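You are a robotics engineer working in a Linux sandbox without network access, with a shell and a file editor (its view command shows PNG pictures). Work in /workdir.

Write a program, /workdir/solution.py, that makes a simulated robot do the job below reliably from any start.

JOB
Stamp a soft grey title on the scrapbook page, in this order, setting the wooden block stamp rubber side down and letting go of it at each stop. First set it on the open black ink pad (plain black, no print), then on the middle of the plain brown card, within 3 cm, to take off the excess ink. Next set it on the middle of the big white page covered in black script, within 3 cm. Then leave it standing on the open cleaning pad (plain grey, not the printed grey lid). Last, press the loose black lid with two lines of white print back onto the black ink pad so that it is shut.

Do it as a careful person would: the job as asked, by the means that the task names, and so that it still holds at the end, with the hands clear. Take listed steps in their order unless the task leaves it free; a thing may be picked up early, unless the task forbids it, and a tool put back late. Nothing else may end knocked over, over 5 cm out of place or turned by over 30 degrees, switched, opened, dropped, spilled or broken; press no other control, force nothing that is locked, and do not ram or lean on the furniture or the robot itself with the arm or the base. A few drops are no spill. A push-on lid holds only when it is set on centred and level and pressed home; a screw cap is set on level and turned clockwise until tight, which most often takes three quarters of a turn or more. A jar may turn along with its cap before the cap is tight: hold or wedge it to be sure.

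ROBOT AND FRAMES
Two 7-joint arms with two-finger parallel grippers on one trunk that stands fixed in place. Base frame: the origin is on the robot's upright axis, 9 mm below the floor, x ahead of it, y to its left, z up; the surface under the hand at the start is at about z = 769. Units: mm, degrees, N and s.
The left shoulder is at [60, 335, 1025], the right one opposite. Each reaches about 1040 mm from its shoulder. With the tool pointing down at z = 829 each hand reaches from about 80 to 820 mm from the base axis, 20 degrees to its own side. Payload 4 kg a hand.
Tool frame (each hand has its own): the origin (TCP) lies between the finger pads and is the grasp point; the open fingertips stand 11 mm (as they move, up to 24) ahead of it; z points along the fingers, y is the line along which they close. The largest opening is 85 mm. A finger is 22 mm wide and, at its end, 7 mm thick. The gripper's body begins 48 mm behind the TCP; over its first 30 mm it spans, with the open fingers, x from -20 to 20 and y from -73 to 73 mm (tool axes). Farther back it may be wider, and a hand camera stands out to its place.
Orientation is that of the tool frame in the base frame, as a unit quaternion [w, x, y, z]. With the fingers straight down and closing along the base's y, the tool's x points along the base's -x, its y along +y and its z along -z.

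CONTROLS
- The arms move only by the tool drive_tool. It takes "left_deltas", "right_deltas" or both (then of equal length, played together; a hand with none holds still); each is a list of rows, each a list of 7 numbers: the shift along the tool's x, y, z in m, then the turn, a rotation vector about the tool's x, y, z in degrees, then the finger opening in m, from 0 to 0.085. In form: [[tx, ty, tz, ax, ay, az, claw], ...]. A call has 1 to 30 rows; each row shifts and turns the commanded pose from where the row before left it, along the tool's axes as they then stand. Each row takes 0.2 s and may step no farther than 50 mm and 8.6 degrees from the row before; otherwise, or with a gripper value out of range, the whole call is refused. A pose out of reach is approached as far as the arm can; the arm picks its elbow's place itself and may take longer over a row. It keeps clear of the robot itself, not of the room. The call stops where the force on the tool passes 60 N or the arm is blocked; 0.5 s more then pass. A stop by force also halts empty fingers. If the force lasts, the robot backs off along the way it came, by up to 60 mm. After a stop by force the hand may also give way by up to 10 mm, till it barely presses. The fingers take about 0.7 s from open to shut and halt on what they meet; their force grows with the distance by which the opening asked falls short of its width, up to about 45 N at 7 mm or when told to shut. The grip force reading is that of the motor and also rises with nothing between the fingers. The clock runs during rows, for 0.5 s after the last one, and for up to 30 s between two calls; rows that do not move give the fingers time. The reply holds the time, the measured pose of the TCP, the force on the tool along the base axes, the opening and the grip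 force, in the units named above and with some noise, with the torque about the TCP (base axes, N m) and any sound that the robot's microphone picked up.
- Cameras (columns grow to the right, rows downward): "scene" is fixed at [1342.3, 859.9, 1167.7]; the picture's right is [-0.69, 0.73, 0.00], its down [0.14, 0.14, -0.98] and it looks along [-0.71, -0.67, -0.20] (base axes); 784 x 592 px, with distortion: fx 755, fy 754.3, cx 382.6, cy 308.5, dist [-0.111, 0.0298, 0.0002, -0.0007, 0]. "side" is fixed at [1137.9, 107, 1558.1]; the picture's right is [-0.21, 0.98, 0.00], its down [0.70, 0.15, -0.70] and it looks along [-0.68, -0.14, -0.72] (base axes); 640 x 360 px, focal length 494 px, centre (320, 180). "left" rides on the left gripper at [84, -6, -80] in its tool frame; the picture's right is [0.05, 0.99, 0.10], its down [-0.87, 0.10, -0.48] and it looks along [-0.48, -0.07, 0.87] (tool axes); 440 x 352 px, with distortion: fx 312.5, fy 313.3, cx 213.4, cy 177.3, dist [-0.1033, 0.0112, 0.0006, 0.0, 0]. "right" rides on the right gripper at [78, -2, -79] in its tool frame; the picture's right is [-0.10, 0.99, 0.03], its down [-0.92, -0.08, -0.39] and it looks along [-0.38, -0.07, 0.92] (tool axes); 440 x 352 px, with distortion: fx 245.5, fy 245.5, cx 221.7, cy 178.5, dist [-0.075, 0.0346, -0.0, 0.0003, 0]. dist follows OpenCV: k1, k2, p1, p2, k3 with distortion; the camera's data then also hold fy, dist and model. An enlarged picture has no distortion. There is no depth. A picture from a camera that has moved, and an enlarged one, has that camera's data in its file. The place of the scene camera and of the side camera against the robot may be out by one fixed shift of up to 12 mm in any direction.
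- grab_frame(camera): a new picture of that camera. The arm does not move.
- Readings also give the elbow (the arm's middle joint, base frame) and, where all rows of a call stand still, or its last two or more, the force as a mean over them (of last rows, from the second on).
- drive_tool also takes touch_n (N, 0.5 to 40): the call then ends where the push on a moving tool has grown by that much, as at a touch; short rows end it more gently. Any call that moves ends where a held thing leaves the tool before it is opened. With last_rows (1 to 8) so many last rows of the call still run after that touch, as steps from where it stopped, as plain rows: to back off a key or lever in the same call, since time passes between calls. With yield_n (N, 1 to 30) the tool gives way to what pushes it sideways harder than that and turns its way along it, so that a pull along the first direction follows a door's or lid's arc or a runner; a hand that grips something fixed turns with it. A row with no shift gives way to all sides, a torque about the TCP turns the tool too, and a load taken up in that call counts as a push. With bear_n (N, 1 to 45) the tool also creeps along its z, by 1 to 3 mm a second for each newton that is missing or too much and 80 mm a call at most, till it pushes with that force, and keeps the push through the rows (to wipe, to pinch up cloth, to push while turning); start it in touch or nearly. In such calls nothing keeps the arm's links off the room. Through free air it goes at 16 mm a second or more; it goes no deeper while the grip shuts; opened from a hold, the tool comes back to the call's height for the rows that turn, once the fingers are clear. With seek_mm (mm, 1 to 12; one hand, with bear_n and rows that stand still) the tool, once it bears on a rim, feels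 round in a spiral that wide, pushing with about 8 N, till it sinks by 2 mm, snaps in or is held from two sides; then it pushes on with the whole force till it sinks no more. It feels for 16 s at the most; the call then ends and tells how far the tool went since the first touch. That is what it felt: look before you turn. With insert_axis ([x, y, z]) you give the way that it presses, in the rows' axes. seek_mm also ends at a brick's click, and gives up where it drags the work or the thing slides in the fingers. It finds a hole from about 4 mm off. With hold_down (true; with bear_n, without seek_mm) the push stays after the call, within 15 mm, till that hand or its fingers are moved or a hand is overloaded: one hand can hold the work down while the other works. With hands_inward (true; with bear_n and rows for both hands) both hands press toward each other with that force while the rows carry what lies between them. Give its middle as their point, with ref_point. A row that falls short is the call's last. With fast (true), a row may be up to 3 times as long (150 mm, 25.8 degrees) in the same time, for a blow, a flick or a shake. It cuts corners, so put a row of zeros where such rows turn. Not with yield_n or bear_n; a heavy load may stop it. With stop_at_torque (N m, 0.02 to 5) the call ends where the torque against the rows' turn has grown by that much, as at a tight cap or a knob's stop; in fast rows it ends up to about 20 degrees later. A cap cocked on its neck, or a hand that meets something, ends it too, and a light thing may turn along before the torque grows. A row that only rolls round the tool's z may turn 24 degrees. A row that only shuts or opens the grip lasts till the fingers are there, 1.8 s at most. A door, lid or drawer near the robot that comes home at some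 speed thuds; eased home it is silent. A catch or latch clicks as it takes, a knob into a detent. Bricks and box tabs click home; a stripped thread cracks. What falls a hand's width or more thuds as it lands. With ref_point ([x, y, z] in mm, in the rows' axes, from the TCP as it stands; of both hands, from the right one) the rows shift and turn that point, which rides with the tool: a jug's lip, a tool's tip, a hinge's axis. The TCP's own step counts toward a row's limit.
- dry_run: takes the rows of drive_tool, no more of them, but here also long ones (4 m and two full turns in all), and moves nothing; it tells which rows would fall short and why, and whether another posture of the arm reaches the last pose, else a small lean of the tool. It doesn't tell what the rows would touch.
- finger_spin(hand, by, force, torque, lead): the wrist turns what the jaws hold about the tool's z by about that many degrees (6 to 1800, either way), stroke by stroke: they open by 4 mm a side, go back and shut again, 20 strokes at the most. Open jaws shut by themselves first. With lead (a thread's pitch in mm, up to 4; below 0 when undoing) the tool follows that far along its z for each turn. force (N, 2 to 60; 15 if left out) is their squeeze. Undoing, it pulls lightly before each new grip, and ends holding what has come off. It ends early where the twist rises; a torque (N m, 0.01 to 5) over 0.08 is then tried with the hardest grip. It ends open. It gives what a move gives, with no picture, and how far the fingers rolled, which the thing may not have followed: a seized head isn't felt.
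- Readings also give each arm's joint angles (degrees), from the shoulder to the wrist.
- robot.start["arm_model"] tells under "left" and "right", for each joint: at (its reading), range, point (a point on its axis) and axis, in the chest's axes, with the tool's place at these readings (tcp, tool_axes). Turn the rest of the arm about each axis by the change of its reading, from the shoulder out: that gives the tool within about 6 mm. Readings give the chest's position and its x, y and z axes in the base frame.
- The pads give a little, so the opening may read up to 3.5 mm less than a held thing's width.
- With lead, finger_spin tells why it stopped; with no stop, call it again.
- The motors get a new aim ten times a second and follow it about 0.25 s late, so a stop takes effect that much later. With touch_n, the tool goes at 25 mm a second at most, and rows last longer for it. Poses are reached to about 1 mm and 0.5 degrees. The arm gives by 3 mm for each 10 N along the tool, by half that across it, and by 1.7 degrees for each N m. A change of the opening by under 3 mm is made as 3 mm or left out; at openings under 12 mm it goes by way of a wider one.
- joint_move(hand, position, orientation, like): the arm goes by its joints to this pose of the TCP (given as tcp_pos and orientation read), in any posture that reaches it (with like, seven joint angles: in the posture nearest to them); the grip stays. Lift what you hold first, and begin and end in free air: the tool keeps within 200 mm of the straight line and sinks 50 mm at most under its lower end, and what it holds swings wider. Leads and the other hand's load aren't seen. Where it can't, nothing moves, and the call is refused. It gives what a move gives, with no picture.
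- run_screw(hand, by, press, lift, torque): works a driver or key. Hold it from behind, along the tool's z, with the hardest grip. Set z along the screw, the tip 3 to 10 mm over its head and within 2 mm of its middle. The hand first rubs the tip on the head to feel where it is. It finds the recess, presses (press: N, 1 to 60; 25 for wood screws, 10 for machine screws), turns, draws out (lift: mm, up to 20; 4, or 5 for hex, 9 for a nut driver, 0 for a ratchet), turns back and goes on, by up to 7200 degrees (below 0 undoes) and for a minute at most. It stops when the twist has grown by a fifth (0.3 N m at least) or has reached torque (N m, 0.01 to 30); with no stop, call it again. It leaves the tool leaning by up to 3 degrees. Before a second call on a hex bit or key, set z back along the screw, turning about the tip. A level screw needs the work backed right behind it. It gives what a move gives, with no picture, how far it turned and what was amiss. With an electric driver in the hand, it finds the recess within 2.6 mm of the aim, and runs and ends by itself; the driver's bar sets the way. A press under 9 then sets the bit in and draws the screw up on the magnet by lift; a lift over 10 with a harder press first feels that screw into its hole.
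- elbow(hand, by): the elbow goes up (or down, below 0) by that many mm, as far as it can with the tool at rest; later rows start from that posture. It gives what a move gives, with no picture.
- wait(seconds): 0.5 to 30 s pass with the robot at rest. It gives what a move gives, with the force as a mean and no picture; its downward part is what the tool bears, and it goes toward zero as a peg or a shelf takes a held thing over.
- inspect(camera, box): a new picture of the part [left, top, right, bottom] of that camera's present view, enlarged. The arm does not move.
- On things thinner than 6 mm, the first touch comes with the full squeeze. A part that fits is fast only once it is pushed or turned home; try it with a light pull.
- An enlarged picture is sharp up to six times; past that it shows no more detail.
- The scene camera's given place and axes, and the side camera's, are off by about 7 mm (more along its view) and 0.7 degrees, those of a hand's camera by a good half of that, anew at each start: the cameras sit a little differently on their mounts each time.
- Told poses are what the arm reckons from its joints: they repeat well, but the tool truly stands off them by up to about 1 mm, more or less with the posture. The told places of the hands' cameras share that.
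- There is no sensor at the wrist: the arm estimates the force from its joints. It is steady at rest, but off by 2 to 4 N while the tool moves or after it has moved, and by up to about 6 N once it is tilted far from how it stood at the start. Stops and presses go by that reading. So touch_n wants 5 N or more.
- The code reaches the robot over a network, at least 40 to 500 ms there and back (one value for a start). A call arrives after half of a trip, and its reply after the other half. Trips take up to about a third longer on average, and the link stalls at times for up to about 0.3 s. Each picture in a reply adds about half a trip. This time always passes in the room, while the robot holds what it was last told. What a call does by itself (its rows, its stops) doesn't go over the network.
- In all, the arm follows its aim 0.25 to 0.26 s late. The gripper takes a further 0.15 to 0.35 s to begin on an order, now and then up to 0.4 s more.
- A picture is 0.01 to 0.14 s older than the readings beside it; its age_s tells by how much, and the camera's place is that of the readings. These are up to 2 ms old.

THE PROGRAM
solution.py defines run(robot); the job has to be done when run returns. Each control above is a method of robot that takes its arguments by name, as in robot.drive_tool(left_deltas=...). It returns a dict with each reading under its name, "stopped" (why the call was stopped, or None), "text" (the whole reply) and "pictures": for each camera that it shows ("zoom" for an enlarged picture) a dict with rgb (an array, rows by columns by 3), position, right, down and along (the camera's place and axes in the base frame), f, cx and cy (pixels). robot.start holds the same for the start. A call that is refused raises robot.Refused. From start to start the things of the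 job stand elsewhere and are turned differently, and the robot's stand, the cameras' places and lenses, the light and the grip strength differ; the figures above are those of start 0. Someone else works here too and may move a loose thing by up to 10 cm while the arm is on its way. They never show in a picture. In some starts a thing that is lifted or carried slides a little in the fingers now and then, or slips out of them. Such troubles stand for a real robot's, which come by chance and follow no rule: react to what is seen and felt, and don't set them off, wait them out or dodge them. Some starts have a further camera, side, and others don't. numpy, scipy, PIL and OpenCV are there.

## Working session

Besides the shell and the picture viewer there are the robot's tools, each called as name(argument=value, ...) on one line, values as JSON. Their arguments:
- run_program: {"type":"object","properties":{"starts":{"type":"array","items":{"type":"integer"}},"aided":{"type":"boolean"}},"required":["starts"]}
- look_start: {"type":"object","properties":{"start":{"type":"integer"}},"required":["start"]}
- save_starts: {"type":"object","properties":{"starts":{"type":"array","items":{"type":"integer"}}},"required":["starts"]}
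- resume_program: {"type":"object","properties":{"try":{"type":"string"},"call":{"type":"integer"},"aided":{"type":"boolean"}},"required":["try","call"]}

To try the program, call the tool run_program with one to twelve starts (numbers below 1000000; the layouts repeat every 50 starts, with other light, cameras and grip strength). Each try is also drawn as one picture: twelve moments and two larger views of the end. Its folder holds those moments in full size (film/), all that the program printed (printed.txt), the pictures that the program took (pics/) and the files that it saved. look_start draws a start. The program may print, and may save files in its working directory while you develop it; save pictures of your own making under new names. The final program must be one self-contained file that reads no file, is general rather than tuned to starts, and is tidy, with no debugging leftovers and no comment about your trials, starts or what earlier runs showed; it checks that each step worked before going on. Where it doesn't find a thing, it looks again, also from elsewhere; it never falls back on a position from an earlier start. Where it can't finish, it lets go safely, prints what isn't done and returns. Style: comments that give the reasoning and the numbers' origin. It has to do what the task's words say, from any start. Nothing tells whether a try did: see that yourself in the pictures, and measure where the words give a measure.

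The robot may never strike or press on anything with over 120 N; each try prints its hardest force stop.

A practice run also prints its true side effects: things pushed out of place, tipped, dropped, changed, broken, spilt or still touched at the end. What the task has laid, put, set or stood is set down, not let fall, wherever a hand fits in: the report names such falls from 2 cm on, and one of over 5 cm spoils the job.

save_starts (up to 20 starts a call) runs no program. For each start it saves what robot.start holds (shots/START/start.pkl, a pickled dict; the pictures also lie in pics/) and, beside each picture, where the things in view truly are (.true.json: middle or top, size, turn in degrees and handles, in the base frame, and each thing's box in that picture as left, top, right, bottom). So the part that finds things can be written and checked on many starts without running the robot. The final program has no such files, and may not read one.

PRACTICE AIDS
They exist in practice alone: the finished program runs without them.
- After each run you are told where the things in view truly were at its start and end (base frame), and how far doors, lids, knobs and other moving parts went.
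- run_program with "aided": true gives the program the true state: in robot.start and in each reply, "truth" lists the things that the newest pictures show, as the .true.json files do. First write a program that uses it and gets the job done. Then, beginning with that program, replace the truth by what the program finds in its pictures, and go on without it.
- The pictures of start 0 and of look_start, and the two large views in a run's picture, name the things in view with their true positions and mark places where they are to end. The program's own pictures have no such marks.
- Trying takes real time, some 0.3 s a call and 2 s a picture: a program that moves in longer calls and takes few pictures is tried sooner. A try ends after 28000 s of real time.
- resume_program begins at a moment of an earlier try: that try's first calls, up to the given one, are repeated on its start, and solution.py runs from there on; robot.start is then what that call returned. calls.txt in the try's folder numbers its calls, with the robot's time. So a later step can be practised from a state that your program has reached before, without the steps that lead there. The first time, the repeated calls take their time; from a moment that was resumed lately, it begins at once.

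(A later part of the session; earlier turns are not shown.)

run_program(starts=[28,26,3,4,5], aided=true)

```text
start 28: the program ran to its end; ended at 429 s after 235 calls; force stops 0; side effects: none; picture: runs/018_start28/film.png
truly, at the start (base frame, mm): road trip stamp middle [547.0, -39.0, 767.0], turned -18.0 degrees; black ink pad middle [729.0, 58.0, 760.0], turned 109.0 degrees; kraft card middle [645.0, -454.0, 755.0], its own corners [[589.0, -424.0, 755.0], [601.0, -499.0, 755.0], [701.0, -483.0, 755.0], [689.0, -408.0, 755.0]], 100% lying open; script scrapbook page middle [691.0, -229.0, 755.0], its own corners [[522.0, -95.0, 755.0], [557.0, -398.0, 755.0], [860.0, -363.0, 755.0], [825.0, -61.0, 754.0]], 100% lying open; stamp cleaning pad middle [854.0, -72.0, 761.0], turned -25.0 degrees; glue stick cap middle [613.0, 331.0, 834.0], turned -87.0 degrees; ink dauber middle [452.0, 315.0, 782.0], turned -84.0 degrees; embossing crank middle [664.0, 355.0, 877.0], turned to 0.0 degrees (shut 0.0, open 1440.0); glue stick middle [613.0, 331.0, 795.0], turned -87.0 degrees; mint card middle [519.0, 156.0, 755.0], its own corners [[463.0, 186.0, 755.0], [475.0, 111.0, 755.0], [576.0, 127.0, 755.0], [564.0, 202.0, 755.0]], 100% lying open; embossing folder's lid middle [537.0, 434.0, 792.0], turned to -0.0 degrees (shut 0.0, open 110.0); embossing folder middle [540.0, 435.0, 787.0], slid to 0.0 (shut 0.0, open 200.0); pink dotted paper middle [680.0, 193.0, 755.0], its own corners [[589.0, 251.0, 755.0], [621.0, 102.0, 755.0], [770.0, 134.0, 755.0], [738.0, 283.0, 755.0]], 100% lying open; green sprig paper middle [685.0, 201.0, 755.0], its own corners [[600.0, 267.0, 755.0], [618.0, 116.0, 755.0], [770.0, 135.0, 755.0], [751.0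, 286.0, 755.0]], 100% lying open; yellow check paper middle [690.0, 210.0, 755.0], its own corners [[611.0, 283.0, 755.0], [616.0, 131.0, 755.0], [769.0, 136.0, 755.0], [763.0, 289.0, 755.0]], 100% lying open; embossing machine middle [641.0, 458.0, 811.0], turned -77.0 degrees
truly, at the end (base frame, mm): road trip stamp middle [853.0, -73.0, 779.0], turned -6.0 degrees; black ink pad middle [729.0, 61.0, 760.0], turned 109.0 degrees; kraft card middle [646.0, -459.0, 755.0], its own corners [[590.0, -429.0, 755.0], [601.0, -504.0, 755.0], [702.0, -489.0, 755.0], [690.0, -414.0, 755.0]], 100% lying open; script scrapbook page middle [691.0, -229.0, 755.0], its own corners [[522.0, -95.0, 755.0], [557.0, -398.0, 755.0], [860.0, -363.0, 755.0], [825.0, -61.0, 754.0]], 100% lying open; stamp cleaning pad middle [854.0, -72.0, 760.0], turned -25.0 degrees; embossing folder's lid middle [537.0, 434.0, 792.0], turned to -0.0 degrees (shut 0.0, open 110.0); embossing folder middle [540.0, 435.0, 787.0], slid to 0.0 (shut 0.0, open 200.0); long white offcut middle [478.0, -568.0, 753.0], its own corners [[460.0, -491.0, 753.0], [486.0, -647.0, 753.0], [495.0, -646.0, 753.0], [469.0, -490.0, 753.0]], 100% lying open; embossing crank middle [664.0, 355.0, 877.0], turned to 0.0 degrees (shut 0.0, open 1440.0); sage flowered scrap middle [574.0, -629.0, 765.0], its own corners [[556.0, -614.0, 765.0], [556.0, -646.0, 765.0], [592.0, -645.0, 766.0], [592.0, -613.0, 766.0]], 100% lying open; embossing machine middle [641.0, 458.0, 811.0], turned -77.0 degrees; black paper pennant middle [577.0, -645.0, 767.0], its own corners [[578.0, -631.0, 767.0], [569.0, -649.0, 767.0], [583.0, -650.0, 767.0], [578.0, -631.0, 767.0]], 100% lying open; black paper pennant middle [597.0, -632.0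, 768.0], its own corners [[601.0, -618.0, 768.0], [589.0, -634.0, 767.0], [603.0, -638.0, 768.0], [601.0, -618.0, 768.0]], 100% lying open; narrow paper strip middle [609.0, -614.0, 767.0], its own corners [[559.0, -606.0, 766.0], [558.0, -614.0, 765.0], [658.0, -621.0, 767.0], [659.0, -613.0, 767.0]], 100% lying open; floral die cut middle [619.0, -615.0, 768.0], its own corners [[610.0, -594.0, 768.0], [609.0, -636.0, 768.0], [628.0, -636.0, 768.0], [629.0, -595.0, 768.0]], 100% lying open; glue stick cap middle [613.0, 331.0, 834.0], turned -87.0 degrees
truly, parts that move: embossing crank turns from 0 (shut) to 1440 (open) degrees: 0 at the start, 0 to 0 on the way, 0 at the end; embossing folder's lid turns from 0 (shut) to 110 (open) degrees: -0 at the start, -0 to -0 on the way, -0 at the end; embossing folder slides from 0 (shut) to 200 (open) mm: 0 at the start, 0 to 0 on the way, 0 at the end; paper pad's cover turns from 0 (shut) to 180 (open) degrees: -0 at the start, -0 to -0 on the way, -0 at the end; punch lever turns from 0 (shut) to 12 (open) degrees: -0 at the start, -0 to -0 on the way, -0 at the end; album cover turns from 0 (shut) to 180 (open) degrees: -0 at the start, -0 to -0 on the way, -0 at the end

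start 26: the program ran to its end; ended at 459 s after 243 calls; force stops 0; side effects: none; picture: runs/018_start26/film.png
truly, at the start (base frame, mm): road trip stamp middle [648.0, -17.0, 781.0], turned 117.0 degrees; black ink pad middle [647.0, 63.0, 774.0], turned 34.0 degrees; kraft card middle [556.0, -427.0, 768.0], its own corners [[502.0, -394.0, 768.0], [509.0, -469.0, 768.0], [610.0, -460.0, 768.0], [603.0, -384.0, 768.0]], 100% lying open; script scrapbook page middle [616.0, -205.0, 768.0], its own corners [[456.0, -61.0, 768.0], [471.0, -365.0, 768.0], [776.0, -350.0, 768.0], [760.0, -45.0, 768.0]], 100% lying open; stamp cleaning pad middle [993.0, -278.0, 774.0], turned 117.0 degrees; glue stick cap middle [464.0, 384.0, 848.0], turned -43.0 degrees; embossing crank middle [699.0, 411.0, 891.0], turned to 0.0 degrees (shut 0.0, open 1440.0); glue stick middle [464.0, 384.0, 808.0], turned -43.0 degrees; green sprig paper middle [636.0, 225.0, 769.0], its own corners [[555.0, 296.0, 769.0], [565.0, 144.0, 768.0], [717.0, 153.0, 769.0], [707.0, 306.0, 769.0]], 100% lying open; pink dotted paper middle [630.0, 216.0, 769.0], its own corners [[544.0, 280.0, 769.0], [566.0, 130.0, 769.0], [717.0, 152.0, 769.0], [694.0, 303.0, 769.0]], 100% lying open; yellow check paper middle [642.0, 233.0, 768.0], its own corners [[567.0, 311.0, 768.0], [564.0, 159.0, 768.0], [716.0, 155.0, 768.0], [720.0, 307.0, 768.0]], 100% lying open; ink dauber middle [411.0, 353.0, 796.0], turned -87.0 degrees; mint card middle [469.0, 190.0, 768.0], its own corners [[414.0, 223.0, 768.0], [422.0, 147.0, 768.0], [523.0, 157.0, 768.0], [515.0, 233.0, 768.0]], 100% lying open; blank gift tag middle [736.0, 367.0, 768.0], its own corners [[763.0, 391.0, 768.0],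 [695.0, 388.0, 768.0], [697.0, 343.0, 768.0], [765.0, 346.0, 768.0]], 100% lying open; embossing folder's lid middle [595.0, 519.0, 806.0], turned to -0.0 degrees (shut 0.0, open 110.0); embossing folder middle [598.0, 519.0, 801.0], slid to 0.0 (shut 0.0, open 200.0)
truly, at the end (base frame, mm): road trip stamp middle [990.0, -279.0, 793.0], turned -72.0 degrees; black ink pad middle [651.0, 62.0, 774.0], turned 34.0 degrees; kraft card middle [556.0, -427.0, 768.0], its own corners [[502.0, -394.0, 768.0], [509.0, -470.0, 768.0], [611.0, -460.0, 768.0], [603.0, -384.0, 768.0]], 100% lying open; script scrapbook page middle [616.0, -205.0, 768.0], its own corners [[456.0, -61.0, 768.0], [471.0, -365.0, 768.0], [776.0, -350.0, 768.0], [760.0, -45.0, 768.0]], 100% lying open; stamp cleaning pad middle [993.0, -278.0, 774.0], turned 117.0 degrees; glue stick cap middle [464.0, 384.0, 848.0], turned -43.0 degrees; embossing folder's lid middle [595.0, 519.0, 806.0], turned to -0.0 degrees (shut 0.0, open 110.0); embossing folder middle [598.0, 519.0, 801.0], slid to 0.0 (shut 0.0, open 200.0); floral die cut middle [520.0, -586.0, 782.0], its own corners [[512.0, -565.0, 782.0], [509.0, -606.0, 782.0], [528.0, -608.0, 782.0], [531.0, -566.0, 783.0]], 100% lying open; narrow paper strip middle [510.0, -584.0, 781.0], its own corners [[461.0, -573.0, 780.0], [460.0, -581.0, 780.0], [559.0, -594.0, 781.0], [560.0, -586.0, 781.0]], 100% lying open; yellow honeycomb tag middle [547.0, -576.0, 782.0], its own corners [[543.0, -559.0, 781.0], [537.0, -593.0, 782.0], [554.0, -594.0, 782.0], [553.0, -560.0, 781.0]], 100% lying open; sage flowered scrap middle [474.0, -598.0, 780.0], its own corners [[457.0, -581.0, 779.0], [456.0, -613.0, 779.0], [492.0, -614.0, 780.0], [493.0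, -582.0, 780.0]], 100% lying open; orange paper strip middle [544.0, -604.0, 783.0], its own corners [[496.0, -598.0, 783.0], [496.0, -609.0, 783.0], [591.0, -610.0, 782.0], [591.0, -599.0, 782.0]], 100% lying open; white square card middle [529.0, -624.0, 781.0], its own corners [[493.0, -584.0, 781.0], [489.0, -660.0, 781.0], [565.0, -664.0, 781.0], [569.0, -588.0, 782.0]], 100% lying open; embossing crank middle [699.0, 411.0, 891.0], turned to 0.0 degrees (shut 0.0, open 1440.0); kraft paper strip middle [489.0, -636.0, 782.0], its own corners [[484.0, -599.0, 783.0], [482.0, -674.0, 782.0], [494.0, -674.0, 782.0], [496.0, -599.0, 783.0]], 100% lying open
truly, parts that move: embossing crank turns from 0 (shut) to 1440 (open) degrees: 0 at the start, 0 to 0 on the way, 0 at the end; embossing folder's lid turns from 0 (shut) to 110 (open) degrees: -0 at the start, -0 to -0 on the way, -0 at the end; embossing folder slides from 0 (shut) to 200 (open) mm: 0 at the start, 0 to 0 on the way, 0 at the end; paper pad's cover turns from 0 (shut) to 180 (open) degrees: -0 at the start, -0 to -0 on the way, -0 at the end; punch lever turns from 0 (shut) to 12 (open) degrees: -0 at the start, -0 to -0 on the way, -0 at the end; album cover turns from 0 (shut) to 180 (open) degrees: -0 at the start, -0 to -0 on the way, -0 at the end

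start 3: the program ran to its end; ended at 419 s after 234 calls; force stops 0; side effects: none; picture: runs/018_start3/film.png
truly, at the start (base frame, mm): road trip stamp middle [556.0, -9.0, 780.0], turned -25.0 degrees; black ink pad middle [643.0, 8.0, 773.0], turned 9.0 degrees; kraft card middle [549.0, -436.0, 768.0], its own corners [[495.0, -403.0, 768.0], [502.0, -479.0, 768.0], [603.0, -470.0, 768.0], [596.0, -394.0, 768.0]], 100% lying open; script scrapbook page middle [610.0, -215.0, 768.0], its own corners [[451.0, -70.0, 768.0], [464.0, -374.0, 768.0], [769.0, -361.0, 768.0], [755.0, -56.0, 768.0]], 100% lying open; stamp cleaning pad middle [699.0, -241.0, 774.0], turned 80.0 degrees; glue stick cap middle [547.0, 382.0, 847.0], turned -109.0 degrees; mint card middle [465.0, 181.0, 768.0], its own corners [[411.0, 214.0, 768.0], [418.0, 138.0, 768.0], [519.0, 148.0, 768.0], [512.0, 223.0, 768.0]], 100% lying open; embossing crank middle [625.0, 406.0, 891.0], turned to 0.0 degrees (shut 0.0, open 1440.0); paper burnisher middle [459.0, 82.0, 771.0], turned -2.0 degrees; pink dotted paper middle [627.0, 206.0, 769.0], its own corners [[541.0, 271.0, 769.0], [562.0, 120.0, 768.0], [713.0, 142.0, 769.0], [692.0, 293.0, 769.0]], 100% lying open; green sprig paper middle [633.0, 214.0, 768.0], its own corners [[552.0, 286.0, 768.0], [561.0, 134.0, 768.0], [713.0, 143.0, 768.0], [704.0, 295.0, 768.0]], 100% lying open; glue stick middle [547.0, 382.0, 808.0], turned -109.0 degrees; yellow check paper middle [638.0, 223.0, 768.0], its own corners [[565.0, 301.0, 768.0], [560.0, 149.0, 768.0], [712.0, 144.0, 768.0], [717.0, 296.0, 768.0]], 100% lying open; ink dauber middle [408.0, 344.0, 795.0], turned -88.0 degrees; embossing folder's lid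 middle [508.0, 499.0, 806.0], turned to -0.0 degrees (shut 0.0, open 110.0); blank gift tag middle [733.0, 356.0, 768.0], its own corners [[761.0, 380.0, 768.0], [692.0, 377.0, 768.0], [694.0, 332.0, 768.0], [763.0, 335.0, 768.0]], 100% lying open
truly, at the end (base frame, mm): road trip stamp middle [699.0, -241.0, 793.0], turned 69.0 degrees; black ink pad middle [646.0, 6.0, 773.0], turned 9.0 degrees; kraft card middle [549.0, -436.0, 768.0], its own corners [[494.0, -402.0, 768.0], [501.0, -478.0, 768.0], [603.0, -469.0, 768.0], [596.0, -393.0, 768.0]], 100% lying open; script scrapbook page middle [610.0, -215.0, 768.0], its own corners [[451.0, -70.0, 768.0], [464.0, -374.0, 768.0], [769.0, -361.0, 768.0], [755.0, -56.0, 768.0]], 100% lying open; stamp cleaning pad middle [699.0, -241.0, 774.0], turned 80.0 degrees; embossing crank middle [625.0, 406.0, 891.0], turned to 0.0 degrees (shut 0.0, open 1440.0); embossing folder's lid middle [508.0, 499.0, 806.0], turned to -0.0 degrees (shut 0.0, open 110.0); embossing folder middle [511.0, 500.0, 800.0], slid to 0.0 (shut 0.0, open 200.0); glue stick cap middle [547.0, 382.0, 847.0], turned -109.0 degrees; embossing machine middle [613.0, 511.0, 824.0], turned -84.0 degrees; floral die cut middle [512.0, -596.0, 782.0], its own corners [[504.0, -574.0, 782.0], [500.0, -616.0, 782.0], [519.0, -617.0, 782.0], [523.0, -576.0, 782.0]], 100% lying open; narrow paper strip middle [501.0, -593.0, 781.0], its own corners [[453.0, -582.0, 780.0], [451.0, -591.0, 780.0], [550.0, -604.0, 781.0], [552.0, -596.0, 781.0]], 100% lying open; yellow honeycomb tag middle [539.0, -586.0, 782.0], its own corners [[535.0, -569.0, 781.0], [529.0, -602.0, 782.0], [546.0, -604.0, 782.0], [545.0, -569.0, 781.0]], 100% lying open; orange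 paper strip middle [535.0, -614.0, 782.0], its own corners [[488.0, -607.0, 783.0], [488.0, -618.0, 783.0], [583.0, -620.0, 782.0], [583.0, -609.0, 782.0]], 100% lying open; sage flowered scrap middle [466.0, -607.0, 780.0], its own corners [[449.0, -590.0, 779.0], [447.0, -622.0, 779.0], [483.0, -624.0, 780.0], [485.0, -592.0, 780.0]], 100% lying open; white square card middle [521.0, -634.0, 781.0], its own corners [[485.0, -593.0, 781.0], [480.0, -670.0, 780.0], [556.0, -674.0, 781.0], [561.0, -598.0, 781.0]], 100% lying open
truly, parts that move: embossing crank turns from 0 (shut) to 1440 (open) degrees: 0 at the start, 0 to 0 on the way, 0 at the end; embossing folder's lid turns from 0 (shut) to 110 (open) degrees: -0 at the start, -0 to -0 on the way, -0 at the end; embossing folder slides from 0 (shut) to 200 (open) mm: 0 at the start, 0 to 0 on the way, 0 at the end; album cover turns from 0 (shut) to 180 (open) degrees: -0 at the start, -0 to -0 on the way, -0 at the end; paper pad's cover turns from 0 (shut) to 180 (open) degrees: -0 at the start, -0 to -0 on the way, -0 at the end; punch lever turns from 0 (shut) to 12 (open) degrees: -0 at the start, -0 to -0 on the way, -0 at the end

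start 4: the program ran to its end; ended at 413 s after 251 calls; force stops 0; side effects: none; picture: runs/018_start4/film.png
truly, at the start (base frame, mm): road trip stamp middle [553.0, 44.0, 771.0], turned 70.0 degrees; black ink pad middle [688.0, 55.0, 764.0], turned -88.0 degrees; kraft card middle [615.0, -394.0, 759.0], its own corners [[559.0, -362.0, 759.0], [569.0, -438.0, 759.0], [670.0, -425.0, 759.0], [660.0, -349.0, 759.0]], 100% lying open; script scrapbook page middle [667.0, -170.0, 759.0], its own corners [[502.0, -31.0, 759.0], [528.0, -335.0, 759.0], [831.0, -309.0, 759.0], [806.0, -6.0, 759.0]], 100% lying open; stamp cleaning pad middle [778.0, -105.0, 765.0], turned -149.0 degrees; glue stick cap middle [505.0, 380.0, 838.0], turned -37.0 degrees; mint card middle [506.0, 220.0, 759.0], its own corners [[451.0, 251.0, 759.0], [461.0, 175.0, 759.0], [561.0, 189.0, 759.0], [551.0, 264.0, 759.0]], 100% lying open; glue stick middle [505.0, 380.0, 799.0], turned -37.0 degrees; paper burnisher middle [525.0, 107.0, 761.0], turned 33.0 degrees; ink dauber middle [443.0, 380.0, 786.0], turned -85.0 degrees; pink dotted paper middle [667.0, 252.0, 759.0], its own corners [[578.0, 313.0, 759.0], [606.0, 163.0, 759.0], [756.0, 191.0, 759.0], [728.0, 340.0, 759.0]], 100% lying open; green sprig paper middle [672.0, 260.0, 759.0], its own corners [[589.0, 328.0, 759.0], [604.0, 177.0, 759.0], [756.0, 191.0, 759.0], [741.0, 343.0, 759.0]], 100% lying open; embossing crank middle [681.0, 456.0, 882.0], turned to 0.0 degrees (shut 0.0, open 1440.0); yellow check paper middle [678.0, 268.0, 759.0], its own corners [[601.0, 344.0, 759.0], [602.0, 192.0, 759.0], [755.0, 193.0, 759.0], [753.0, 345.0, 759.0]], 100% lying open; embossing folder's lid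 middle [562.0, 546.0, 796.0], turned to -0.0 degrees (shut 0.0, open 110.0); embossing folder middle [565.0, 547.0, 791.0], slid to 0.0 (shut 0.0, open 200.0)
truly, at the end (base frame, mm): road trip stamp middle [780.0, -104.0, 784.0], turned 31.0 degrees; black ink pad middle [690.0, 53.0, 764.0], turned -89.0 degrees; kraft card middle [614.0, -393.0, 759.0], its own corners [[559.0, -363.0, 759.0], [569.0, -438.0, 759.0], [670.0, -424.0, 759.0], [659.0, -348.0, 759.0]], 100% lying open; script scrapbook page middle [667.0, -170.0, 759.0], its own corners [[502.0, -31.0, 759.0], [528.0, -335.0, 759.0], [831.0, -309.0, 759.0], [806.0, -6.0, 759.0]], 100% lying open; stamp cleaning pad middle [778.0, -105.0, 765.0], turned -149.0 degrees; embossing crank middle [681.0, 456.0, 882.0], turned to 0.0 degrees (shut 0.0, open 1440.0); embossing folder's lid middle [562.0, 546.0, 796.0], turned to -0.0 degrees (shut 0.0, open 110.0); glue stick cap middle [505.0, 380.0, 838.0], turned -37.0 degrees; embossing folder middle [565.0, 547.0, 791.0], slid to 0.0 (shut 0.0, open 200.0); sage flowered scrap middle [539.0, -567.0, 770.0], its own corners [[521.0, -551.0, 769.0], [521.0, -583.0, 770.0], [556.0, -583.0, 771.0], [557.0, -551.0, 771.0]], 100% lying open; narrow paper strip middle [573.0, -552.0, 771.0], its own corners [[524.0, -543.0, 770.0], [523.0, -552.0, 770.0], [623.0, -561.0, 772.0], [624.0, -553.0, 772.0]], 100% lying open; floral die cut middle [584.0, -554.0, 773.0], its own corners [[576.0, -533.0, 773.0], [573.0, -575.0, 773.0], [592.0, -576.0, 773.0], [595.0, -534.0, 773.0]], 100% lying open; kraft paper strip middle [555.0, -605.0, 773.0], its own corners [[548.0, -568.0, 773.0], [549.0, -643.0, 772.0], [561.0, -643.0, 772.0], [560.0, -568.0, 773.0]],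 100% lying open; white paper tab middle [544.0, -614.0, 772.0], its own corners [[528.0, -609.0, 771.0], [529.0, -621.0, 771.0], [559.0, -619.0, 772.0], [558.0, -607.0, 772.0]], 100% lying open; spotted die cut middle [565.0, -619.0, 773.0], its own corners [[561.0, -606.0, 774.0], [561.0, -631.0, 773.0], [570.0, -631.0, 773.0], [570.0, -606.0, 774.0]], 100% lying open; number die cut middle [554.0, -624.0, 772.0], its own corners [[555.0, -600.0, 773.0], [531.0, -632.0, 772.0], [553.0, -648.0, 772.0], [577.0, -616.0, 772.0]], 100% lying open
truly, parts that move: embossing crank turns from 0 (shut) to 1440 (open) degrees: 0 at the start, 0 to 0 on the way, 0 at the end; embossing folder's lid turns from 0 (shut) to 110 (open) degrees: -0 at the start, -0 to -0 on the way, -0 at the end; embossing folder slides from 0 (shut) to 200 (open) mm: 0 at the start, 0 to 0 on the way, 0 at the end; paper pad's cover turns from 0 (shut) to 180 (open) degrees: -0 at the start, -0 to -0 on the way, -0 at the end
Trouble with the stamp: the fingers missed the stamp. Looking again.

start 5: the program ran to its end; ended at 429 s after 348 calls; force stops 0; side effects: none; picture: runs/018_start5/film.png
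truly, at the start (base frame, mm): road trip stamp middle [535.0, 14.0, 769.0], turned 173.0 degrees; black ink pad middle [619.0, 117.0, 762.0], turned -179.0 degrees; kraft card middle [565.0, -391.0, 756.0], its own corners [[510.0, -360.0, 756.0], [520.0, -436.0, 756.0], [621.0, -421.0, 756.0], [610.0, -346.0, 756.0]], 100% lying open; script scrapbook page middle [614.0, -167.0, 756.0], its own corners [[448.0, -30.0, 756.0], [478.0, -334.0, 756.0], [781.0, -304.0, 756.0], [751.0, 0.0, 756.0]], 100% lying open; stamp cleaning pad middle [744.0, -178.0, 762.0], turned 112.0 degrees; mint card middle [449.0, 221.0, 756.0], its own corners [[393.0, 251.0, 756.0], [404.0, 176.0, 756.0], [504.0, 191.0, 756.0], [494.0, 266.0, 756.0]], 100% lying open; paper burnisher middle [460.0, 123.0, 759.0], turned 0.0 degrees; pink dotted paper middle [609.0, 255.0, 757.0], its own corners [[520.0, 315.0, 757.0], [549.0, 165.0, 757.0], [699.0, 195.0, 757.0], [669.0, 344.0, 757.0]], 100% lying open; green sprig paper middle [615.0, 263.0, 756.0], its own corners [[530.0, 331.0, 756.0], [547.0, 179.0, 756.0], [699.0, 196.0, 756.0], [682.0, 347.0, 756.0]], 100% lying open; glue stick cap middle [428.0, 412.0, 835.0], turned -136.0 degrees; yellow check paper middle [620.0, 272.0, 756.0], its own corners [[542.0, 346.0, 756.0], [545.0, 194.0, 756.0], [698.0, 197.0, 756.0], [694.0, 350.0, 756.0]], 100% lying open; embossing crank middle [588.0, 455.0, 879.0], turned to 0.0 degrees (shut 0.0, open 1440.0); glue stick middle [428.0, 412.0, 796.0], turned -136.0 degrees; ink dauber middle [384.0, 381.0, 784.0], turned -85.0 degrees; black ink pad lid middle [752.0, 88.0, 760.0], turned -85.0 degrees; blank gift tag middle [707.0, 410.0, 756.0], its own corners [[734.0, 436.0, 756.0], [666.0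, 429.0, 756.0], [670.0, 384.0, 756.0], [738.0, 391.0, 756.0]], 100% lying open
truly, at the end (base frame, mm): road trip stamp middle [535.0, 14.0, 769.0], turned 173.0 degrees; black ink pad middle [619.0, 117.0, 762.0], turned -179.0 degrees; kraft card middle [565.0, -391.0, 756.0], its own corners [[510.0, -360.0, 756.0], [520.0, -436.0, 756.0], [621.0, -421.0, 756.0], [610.0, -346.0, 756.0]], 100% lying open; script scrapbook page middle [614.0, -167.0, 756.0], its own corners [[448.0, -30.0, 756.0], [478.0, -334.0, 756.0], [781.0, -304.0, 756.0], [751.0, 0.0, 756.0]], 100% lying open; stamp cleaning pad middle [744.0, -178.0, 762.0], turned 112.0 degrees; embossing crank middle [588.0, 455.0, 879.0], turned to 0.0 degrees (shut 0.0, open 1440.0); glue stick cap middle [428.0, 412.0, 835.0], turned -136.0 degrees; embossing folder's lid middle [471.0, 549.0, 794.0], turned to -0.0 degrees (shut 0.0, open 110.0); embossing folder middle [474.0, 550.0, 789.0], slid to 0.0 (shut 0.0, open 200.0); embossing machine middle [577.0, 561.0, 813.0], turned -84.0 degrees; long white offcut middle [396.0, -503.0, 754.0], its own corners [[380.0, -426.0, 754.0], [403.0, -582.0, 754.0], [412.0, -581.0, 754.0], [389.0, -424.0, 754.0]], 100% lying open; glue stick middle [428.0, 412.0, 796.0], turned -136.0 degrees; sage flowered scrap middle [492.0, -566.0, 766.0], its own corners [[473.0, -550.0, 766.0], [474.0, -582.0, 766.0], [510.0, -581.0, 767.0], [509.0, -549.0, 767.0]], 100% lying open; narrow paper strip middle [526.0, -550.0, 768.0], its own corners [[477.0, -542.0, 766.0], [476.0, -550.0, 766.0], [576.0, -559.0, 768.0], [576.0, -550.0, 768.0]], 100% lying open; floral die cut middle [537.0, -552.0, 769.0], its own corners [[528.0, -531.0, 769.0], [526.0, -573.0, 769.0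], [545.0, -573.0, 769.0], [547.0, -532.0, 769.0]], 100% lying open; ink dauber middle [384.0, 381.0, 784.0], turned -85.0 degrees
truly, parts that move: embossing crank turns from 0 (shut) to 1440 (open) degrees: 0 at the start, 0 to 0 on the way, 0 at the end; embossing folder's lid turns from 0 (shut) to 110 (open) degrees: -0 at the start, -0 to -0 on the way, -0 at the end; embossing folder slides from 0 (shut) to 200 (open) mm: 0 at the start, 0 to 0 on the way, 0 at the end; paper pad's cover turns from 0 (shut) to 180 (open) degrees: -0 at the start, -0 to -0 on the way, -0 at the end; punch lever turns from 0 (shut) to 12 (open) degrees: -0 at the start, -0 to -0 on the way, -0 at the end
Stopped: the page wasn't found. Not done: finding the things; setting the stamp on the ink pad; setting the stamp on the brown card; setting the stamp on the page; setting the stamp on the cleaning pad; shutting the ink pad; checking that the stamp still stands on the cleaning pad.
```

```bash
cd /workdir && wc -l main.py && sed -n 1,420p main.py
```

```text
1287 main.py
"""Ink a block stamp, blot it, stamp the page, leave it on the cleaning pad, shut the ink pad.

Both hand cameras survey the table and are calibrated on the script page, which also gives
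the table's height. Things are told apart by size, colour and print. Each is looked at again
just before it is taken or something is set on it, and each step is checked by camera.
Units are mm, degrees and N, in the base frame unless said otherwise.
"""
from collections import Counter, namedtuple
from dataclasses import dataclass
from itertools import product

import cv2
import numpy as np
from scipy.ndimage import gaussian_filter1d
from scipy.optimize import least_squares
from scipy.signal import find_peaks
from scipy.spatial.transform import Rotation

UP = np.array([0.0, 0.0, 1.0])
TABLE_ABOUT = 769   # from the robot's description; good to 1 cm, so only a first guess
OPEN = 85           # the largest opening
TOUCH = 6           # N; the force estimate is off by up to 4 N while the arm moves
CLOSE = 130         # TCP height for close looks: the fingertips pass over a mug of 10 cm
WIDE = 230          # TCP height for searching: over everything, and shows 15 cm all round
SURVEY = 290        # TCP height at which four pictures cover one arm's half of the table
LEVEL = 5           # a tilt that is seen from above counts from here on; less may be noise
TRIES = 10          # for each step; a slip or a moved thing uses up one


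class Retry(Exception):
    """This try of a step failed; look again and start the step over."""


class GiveUp(Exception):
    """The job can't be finished."""


# ---------------------------------------------------------------- geometry

def wrap(angle, period=360):
    return (angle + period / 2) % period - period / 2


def rotation(vector):
    return Rotation.from_rotvec(vector, degrees=True).as_matrix()


def rotation_vector(matrix):
    return Rotation.from_matrix(matrix).as_rotvec(degrees=True)


def turn(yaw):
    return rotation(UP * yaw)


def heading(vector):
    return np.degrees(np.arctan2(vector[1], vector[0]))


def tilt(axes):
    return np.degrees(np.arccos(min(1, axes[2, 2])))


def apart(a, b):
    """Level distance."""
    return np.linalg.norm((a - b)[..., :2], axis=-1)


def tool_axes(yaw, lean):
    """Fingers down, their tips leaning toward the heading `yaw`, the camera on that side."""
    return turn(yaw) @ rotation([0, -lean, 0]) @ np.diag([1.0, -1.0, -1.0])


def tool_yaw(axes):
    return wrap(heading(axes[:, 1]) + 90)


def fingertip(width):
    """How far the tips stand ahead of the TCP: 57 mm links swing them from 11 to 24 mm."""
    return np.sqrt(57.15 ** 2 - (width / 2 - 5) ** 2) - 32.6


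def grid(centre, axes, size, step):
    """Points `step` apart over a rectangle, with its middle in the middle of the array."""
    u, v = np.meshgrid(*(np.arange(-n, n + 1) * step
                         for n in (int(round(side / step / 2)) for side in size[:2])))
    return centre + u[..., None] * axes[:, 0] + v[..., None] * axes[:, 1]


def corners(top, axes, size, margin=0):
    """The corners of a box that is given by the middle of its top face."""
    x, y = size[0] / 2 + margin, size[1] / 2 + margin
    return top + np.array(list(product((-x, x), (-y, y), (0, -size[2])))) @ axes.T


@dataclass(eq=False)
class Thing:
    """What a thing looks like, and where it was last seen."""
    name: str
    size: tuple              # length, width, height; some percent off does no harm
    tone: tuple = None       # lightness, warmth and tint against white (see TONE)
    spread: tuple = None     # how far light and camera may shift each of these
    least: float = 0         # lowest score of `spot` that counts as seeing it
    lines: int = 0           # lines of print on top
    ink: float = 0           # least log contrast of a line; below 0 for dark print
    top: np.ndarray = None   # middle of its top face
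    axes: np.ndarray = None  # x along its length, z out of its top face
    face: object = None      # its print as learned here, by which it is followed

    @property
    def yaw(self):
        return heading(self.axes[:, 0])


# ---------------------------------------------------------------- pictures

# Log RGB to lightness (green), warmth (red over blue) and tint (purple over green).
TONE = np.array([[0, 1, 0], [1, 0, -1], [1, -2, 1]], np.float32)


def camera_axes(picture):
    return np.array([picture[key] for key in ("right", "down", "along")]).T


class View:
    """A picture of a hand's camera, with the fingers masked out."""

    def __init__(self, hand, picture):
        self.hand, self.picture = hand, picture
        self.rgb = np.asarray(picture["rgb"], np.float32) + 8  # 8 keeps grain out of the logs
        self.grey = np.log(self.rgb.mean(2))
        self.free = np.ones(self.grey.shape, np.float32)
        inner, tip = hand.width / 2, fingertip(hand.width)
        finger = [(14, inner, tip + 3), (14, inner + 11, tip + 3),
                  (14, inner, -30), (14, inner + 22, -30)]
        knuckle = [(20, inner, tip - 38), (20, inner + 28, tip - 38), (20, 0, -50), (20, 75, -50)]
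        for part, side in product((finger, knuckle), (-1, 1)):
            points = [(x * face, y * side, z) for x, y, z in part for face in (-1, 1)]
            self.hide(hand.tcp + np.array(points) @ hand.axes.T)

    def camera(self, mount=None):
        """Place and axes of the camera: the told ones, corrected for how it sits."""
        mount = self.hand.mount if mount is None else mount
        told = camera_axes(self.picture)
        return self.picture["position"] + told @ mount[:3], told @ rotation(mount[3:])

    def rays(self, points):
        place, axes = self.camera()
        return (points - place) @ axes

    def pixel_size(self, point):
        return max(self.rays(point)[2], 1) / self.picture["f"]

    def project(self, points):
        pic, rays = self.picture, self.rays(points)
        x, y = (rays[..., i] / np.maximum(rays[..., 2], 1) for i in (0, 1))
        k1, k2, p1, p2, k3 = pic.get("dist", np.zeros(5))
        r = np.minimum(x * x + y * y, 2)  # past the corners the lens model would fold back
        radial = 1 + r * (k1 + r * (k2 + r * k3))
        u = x * radial + 2 * p1 * x * y + p2 * (r + 2 * x * x)
        v = y * radial + 2 * p2 * x * y + p1 * (r + 2 * y * y)
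        # cx and cy count from the picture's corner, OpenCV from the first pixel's middle.
        return np.stack([pic["cx"] + pic["f"] * u,
                         pic["cy"] + pic.get("fy", pic["f"]) * v], -1) - 0.5

    def hide(self, points):
        pixels = np.clip(self.project(points), -5000, 5000).astype(np.int32)
        cv2.fillConvexPoly(self.free, cv2.convexHull(pixels), 0)

    def sample(self, image, points):
        """The image's values at a grid of points in space, and which of them are in sight."""
        pixels = self.project(points).astype(np.float32)
        return (cv2.remap(image, pixels, None, cv2.INTER_LINEAR, borderMode=cv2.BORDER_REPLICATE),
                cv2.remap(self.free, pixels, None, cv2.INTER_LINEAR) > 0.99)

    def field(self):
        """Middle and radius of the part of the table that is in the picture."""
        (place, axes), pic, (rows, columns) = self.camera(), self.picture, self.grey.shape
        rays = np.array([((u - pic["cx"]) / pic["f"], (v - pic["cy"]) / pic["f"], 1)
                         for u in (0, columns) for v in (0, rows)]) @ axes.T
        ends = place + rays * (self.hand.table - place[2]) / np.minimum(rays[:, 2:], -0.6)
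        middle = np.r_[ends.mean(0)[:2], self.hand.table]
        return middle, min(apart(ends, middle).max(), 500)

    def colours(self):
        """Log RGB against the light table and paper, which takes out exposure and colour cast."""
        pixels = cv2.blur(self.rgb, (3, 3))[self.free > 0]
        whiteness = pixels.min(1)
        low, high = np.percentile(whiteness, [80, 95])  # the top 5 % may be glare
        return np.log(self.rgb / np.median(pixels[(whiteness >= low) & (whiteness <= high)], 0))


def blur(image, sigma):
    return cv2.GaussianBlur(image, (0, 0), max(sigma, 0.3))


def turned(image, yaw):
    """A square map as seen in axes that are turned by `yaw` about its middle."""
    n = len(image)
    return cv2.warpAffine(image, cv2.getRotationMatrix2D((n // 2, n // 2), yaw, 1), (n, n))


def best_match(image, patch):
    """Correlation of a patch at its best place, and that place from the image's middle."""
    scores = cv2.matchTemplate(image, patch, cv2.TM_CCORR)
    rows, columns = scores.shape
    own = np.square(patch).sum() + 1e-6
    energy = cv2.sqrBoxFilter(image, -1, patch.shape[::-1], anchor=(0, 0), normalize=False)
    scores /= np.sqrt(own * np.maximum(energy[:rows, :columns], own / 5))  # blank matches nothing
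    _, score, _, (x, y) = cv2.minMaxLoc(scores)
    if not (0 < x < columns - 1 and 0 < y < rows - 1):
        return 0, np.zeros(3)
    dx, dy = ((a - c) / (2 * (a - 2 * b + c) - 1e-9)  # top of the parabola through three values
              for a, b, c in (scores[y, x - 1:x + 2], scores[y - 1:y + 2, x]))
    return score, np.array([x + dx - columns // 2, y + dy - rows // 2, 0])


def window(image, row, column, half):
    return image[row - half:row + half + 1, column - half:column + half + 1]


class TableMap:
    """Several views laid onto the table: where there is script, and where clutter."""
    STEP = 2.5

    def __init__(self, views):
        self.middle = np.mean([view.field()[0] for view in views], 0)
        points = grid(self.middle, np.eye(3), (1600, 1600), self.STEP)
        script, self.clutter, count = np.zeros((3, *points.shape[:2]), np.float32)
        for view in views:
            pixel = view.pixel_size(view.field()[0])
            box = (int(18 / pixel) | 1,) * 2  # a little more than a line of script
            tone = blur(view.colours(), 1.2 / pixel) @ TONE.T
            paper = cv2.morphologyEx(tone[..., 0], cv2.MORPH_CLOSE, np.ones(box))
            pale = (paper > -0.9) & (cv2.blur(np.hypot(tone[..., 1], tone[..., 2]), box) < 0.2)
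            inked = cv2.blur(np.float32(paper - tone[..., 0] > 0.1), box) > 0.3
            found, seen = view.sample(np.float32(np.dstack([pale & inked, ~pale])), points)
            script += found[..., 0] * seen
            self.clutter = np.maximum(self.clutter, found[..., 1] * seen)
            count += seen
        self.script = np.where(count > 0, script / np.maximum(count, 1), np.float32(0.4))
        bare = cv2.blur(self.clutter + self.script, (int(65 / self.STEP),) * 2) < 0.02
        self.bare = list(points[::12, ::12][bare[::12, ::12]])  # room for the stamp, 3 cm apart
        self.clutter = cv2.blur(self.clutter, (int(90 / self.STEP),) * 2)  # a wrist's width

    def clutter_at(self, points):
        n = len(self.clutter)
        index = np.clip((points - self.middle) / self.STEP + n // 2, 0, n - 1).astype(int)
        return self.clutter[index[..., 1], index[..., 0]]

    def find(self, page):
        """Put the page on the square with the most script in it and the least around it."""
        n, side = len(self.script), int(page.size[0] / self.STEP) | 1
        around, best = side + 16, (0,)
        for yaw in range(-45, 45, 3):
            image = turned(self.script, yaw)
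            inner, outer = (cv2.boxFilter(image, -1, (k, k), normalize=False)
                            for k in (side, around))
            _, score, _, (x, y) = cv2.minMaxLoc(
                inner / side ** 2 - 0.5 * (outer - inner) / (around ** 2 - side ** 2))
            best = max(best, (score, yaw, x - n // 2, y - n // 2))
        if best[0] < page.least:
            return False
        page.axes = turn(best[1])
        page.top = self.middle + page.axes @ [*best[2:], 0] * self.STEP
        return True


def fit_mount(hand, views, middle):
    """Find how the camera sits and how high the table is: only with both right does the
    script land on the same place of the table in all views. True if it then does."""
    step, half = 0.8, 22  # patches of 36 mm hold parts of two or three lines
    for reach in (25, 5, 4):  # at first 20 mm, for 1 cm of height and the mount's error
        points = grid(np.r_[middle[:2], hand.table], np.eye(3), (400, 400), step)
        flat = [view.sample(view.grey, points) for view in views]
        (first, first_seen), *others = [(blur(g, 1) - blur(g, 6), seen) for g, seen in flat]
        pairs = []
        for view, (image, seen) in zip(views[1:], others):
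            matches = []
            for at in product(range(50, len(points) - 50, 25), repeat=2):
                patch = window(first, *at, half)
                if window(seen & first_seen, *at, half).all() and np.median(abs(patch)) > 0.03:
                    score, shift = best_match(window(image, *at, half + reach), patch)
                    if score > 0.7:
                        matches.append((points[at], points[at] + shift * step))
            if len(matches) >= 10:
                here, there = np.swapaxes(matches, 0, 1)
                pairs.append((view, views[0].rays(here), view.rays(there)))
        if len(pairs) < 5:
            return False

        def land(view, rays, x):
            place, axes = view.camera(x[:6])
            rays = rays @ axes.T
            return (place + rays * (x[6] - place[2]) / rays[:, 2:])[:, :2].ravel()

        def gaps(x):  # the last two terms hold the mount near its stated 4 mm and 0.4 degrees
            return np.concatenate([land(views[0], a, x) - land(view, b, x) for view, a, b in pairs]
                                  + [x[:3] / 8, x[3:6] / 0.8])

        fit = least_squares(gaps, np.r_[hand.mount, hand.table], f_scale=0.5,
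                            loss="soft_l1" if reach > 5 else "cauchy")
        hand.mount, hand.table = fit.x[:6], fit.x[6]
    return np.median(abs(fit.fun)) < 0.6 and abs(hand.table - TABLE_ABOUT) < 35


def spot(view, things):
    """For each thing, the places in the view that look like it: (score, top, axes), best first.

    The score is the strength of a rectangle's four edges times how well its inside has the
    thing's colour. A hidden part counts as a weak edge and as a middling colour.
    """
    step = 2.0
    middle, radius = view.field()
    camera = view.camera()[0]
    points = grid(middle, np.eye(3), (2 * radius, 2 * radius), step)
    image, seen = view.sample(blur(view.colours(), 0.4 * step / view.pixel_size(middle)), points)
    n, likeness, scale = len(image), {}, {}
    for thing in things:
        scale[thing] = 1 / (1 - thing.size[2] / (camera - middle)[2])  # a raised top looks larger
        off = np.square((image @ TONE.T - thing.tone) / thing.spread)
        like = np.where(seen, np.exp(-0.5 * np.square(off).sum(2)), 0.4)
        if thing.top is not None:  # where it is known to lie, the arm's shadow may change its colour
            local = (camera + (points - camera) / scale[thing] - thing.top) @ thing.axes
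            like = np.maximum(like, 0.8 * (2 * abs(local) < thing.size)[..., :2].all(2))
        likeness[thing] = np.float32(like)
    seen = cv2.erode(np.uint8(seen), np.ones((3, 3)))
    across, along = np.array([-0.5, -0.5, 0, 0.5, 0.5]), np.ones(7) / 7
    found = {thing: [] for thing in things}
    for yaw in range(0, 90, 5):
        colours, visible, edges = turned(image, yaw), turned(seen, yaw) > 0, []
        for kernels in ((across, along), (along, across)):
            change = np.sqrt(cv2.transform(cv2.sepFilter2D(colours, -1, *kernels) ** 2,
                                           np.ones((1, 3))))
            edges.append(np.where(visible, change / (change + 0.4), np.float32(0.1)))
        for thing, quarter in product(things, (0, 1)):
            a, b = (int(round(thing.size[i] * scale[thing] / step / 2))
                    for i in (quarter, 1 - quarter))
            ex, ey = cv2.blur(edges[0], (1, 2 * b - 3)), cv2.blur(edges[1], (2 * a - 3, 1))
            sides = np.roll(ex, a, 1) * np.roll(ex, -a, 1) * np.roll(ey, b, 0) * np.roll(ey, -b, 0)
            scores = (np.sqrt(np.sqrt(abs(sides)))
                      * cv2.blur(turned(likeness[thing], yaw), (2 * a - 1, 2 * b - 1)))
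            for _ in range(3):
                _, score, _, (x, y) = cv2.minMaxLoc(scores)
                cv2.circle(scores, (x, y), min(a, b), 0, -1)
                place = middle + turn(yaw) @ [x - n // 2, y - n // 2, 0] * step
                found[thing].append((score, camera + (place - camera) / scale[thing],
                                     turn(yaw + 90 * quarter)))
    return {thing: distinct(found[thing], thing) for thing in things}


def distinct(places, thing):
    """The best of each cluster of places; half the needed score is still worth a better look."""
    kept = []
    for place in sorted(places, key=lambda place: -place[0]):
        if place[0] > thing.least / 2 and all(apart(place[1], other[1]) > 35 for other in kept):
            kept.append(place)
    return kept


def spot_fallen(hand, stamp, near):
    """The stamp where it has fallen near that place, as a Thing with y toward its rubber; or None.

    Its wood is as brown as the card, so go by the rubber, which has over twice as much red as
    green: a strip of 3 mm along the wood, or a whole face where the stamp lies on its back.
    """
    view = hand.zoom(hand.look(), corners(near, turn(tool_yaw(hand.axes)), (220, 220, 0)))
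    light, warmth, tint = cv2.split(blur(view.colours(), 0.6) @ TONE.T)
    kinds = np.dstack([np.clip(np.minimum((warmth + tint - 0.6) / 0.5, tint / 0.3), 0, 1),
                       (light > -1.3) & (warmth > 0.25) & (tint < 0.1)])

    def share(image, x, y, columns, rows):
        return np.roll(cv2.blur(image, (columns, rows)), (-y, -x), (0, 1))

    (length, width, height), best, fallen = stamp.size, 0.4, None
    for size in ((length, height, width), (width, height, length), stamp.size):
        middle, span = np.r_[near[:2], hand.table + size[2]], size[0] - 3
        points = grid(middle, np.eye(3), (240, 240), 1)
        image, seen = view.sample(kinds, points)
        seen &= apart(points, middle) < 120  # farther off, scraps of red paper could pass for it
        for yaw in range(0, 360, 4):
            red, wood = cv2.split(turned(image * seen[..., None], yaw))
            if size == stamp.size:
                y, rows, scores = 0, width - 3, 1 - share(red, 0, width // 2 + 2, span, 3)
            else:
                y, rows, scores = height // 2 - 2, 3, share(wood, 0, -2, span, height - 7)
            scores *= share(red, 0, y, span, rows) * (1 - share(red, 0, y - rows // 2 - 4, span, 3))
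            for end in (-1, 1):
                scores *= 1 - share(red, end * (span // 2 + 4), y, 5, rows)
            _, score, _, at = cv2.minMaxLoc(scores)
            if score > best:
                top = middle + turn(yaw) @ np.r_[np.subtract(at, len(red) // 2), 0]
                best, fallen = score, Thing(stamp.name, size, top=top, axes=turn(yaw))
    return fallen


def print_fits(view, thing, top, axes, contrast=1.0):
    """Whether the face has as many lines of print as the thing; that tells pads from lids."""
    dark = thing.ink < 0  # the stamp's word fills its top; on the others, keep off the rim
    size = np.subtract(thing.size[:2], (8, 1) if dark else (16, 11))
    grey, seen = view.sample(view.grey, grid(top, axes, size, 0.5))
    grey = blur(-grey if dark else grey, 1.2)
    strokes = cv2.morphologyEx(grey, cv2.MORPH_TOPHAT, np.ones((27, 1))) * seen  # under 14 mm tall
    by_row = gaussian_filter1d(np.percentile(strokes, 80, axis=1), 3)
    lines = find_peaks(by_row, prominence=0, distance=20)[1]["prominences"]
    if lines.max(initial=0) < abs(thing.ink) * (contrast if thing.lines else 1):
        return thing.lines == 0
    return thing.lines == (lines > lines.max() / 4).sum()  # glare may wash out one of them


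def outline(view, top, axes, size, sign, reach=4.0):
    """Fit a rectangle of about the given size to the edges near it; gives its top and axes.

    sign is 1 where it gets lighter outward, -1 darker, 0 for any change of colour. Opposite
    edges are sought as a pair, or a shadow beside one would pass for it. With sign 1 the walls
    are as dark as the top, so where the camera sees a wall, the edge is at its foot.
    """
    step, camera = 0.1, view.camera()[0]
    image = blur(np.log(view.rgb + 12), 0.8)
    if sign < 0:  # nothing lighter than the inside counts, or a gleam on a rim would make an edge
```

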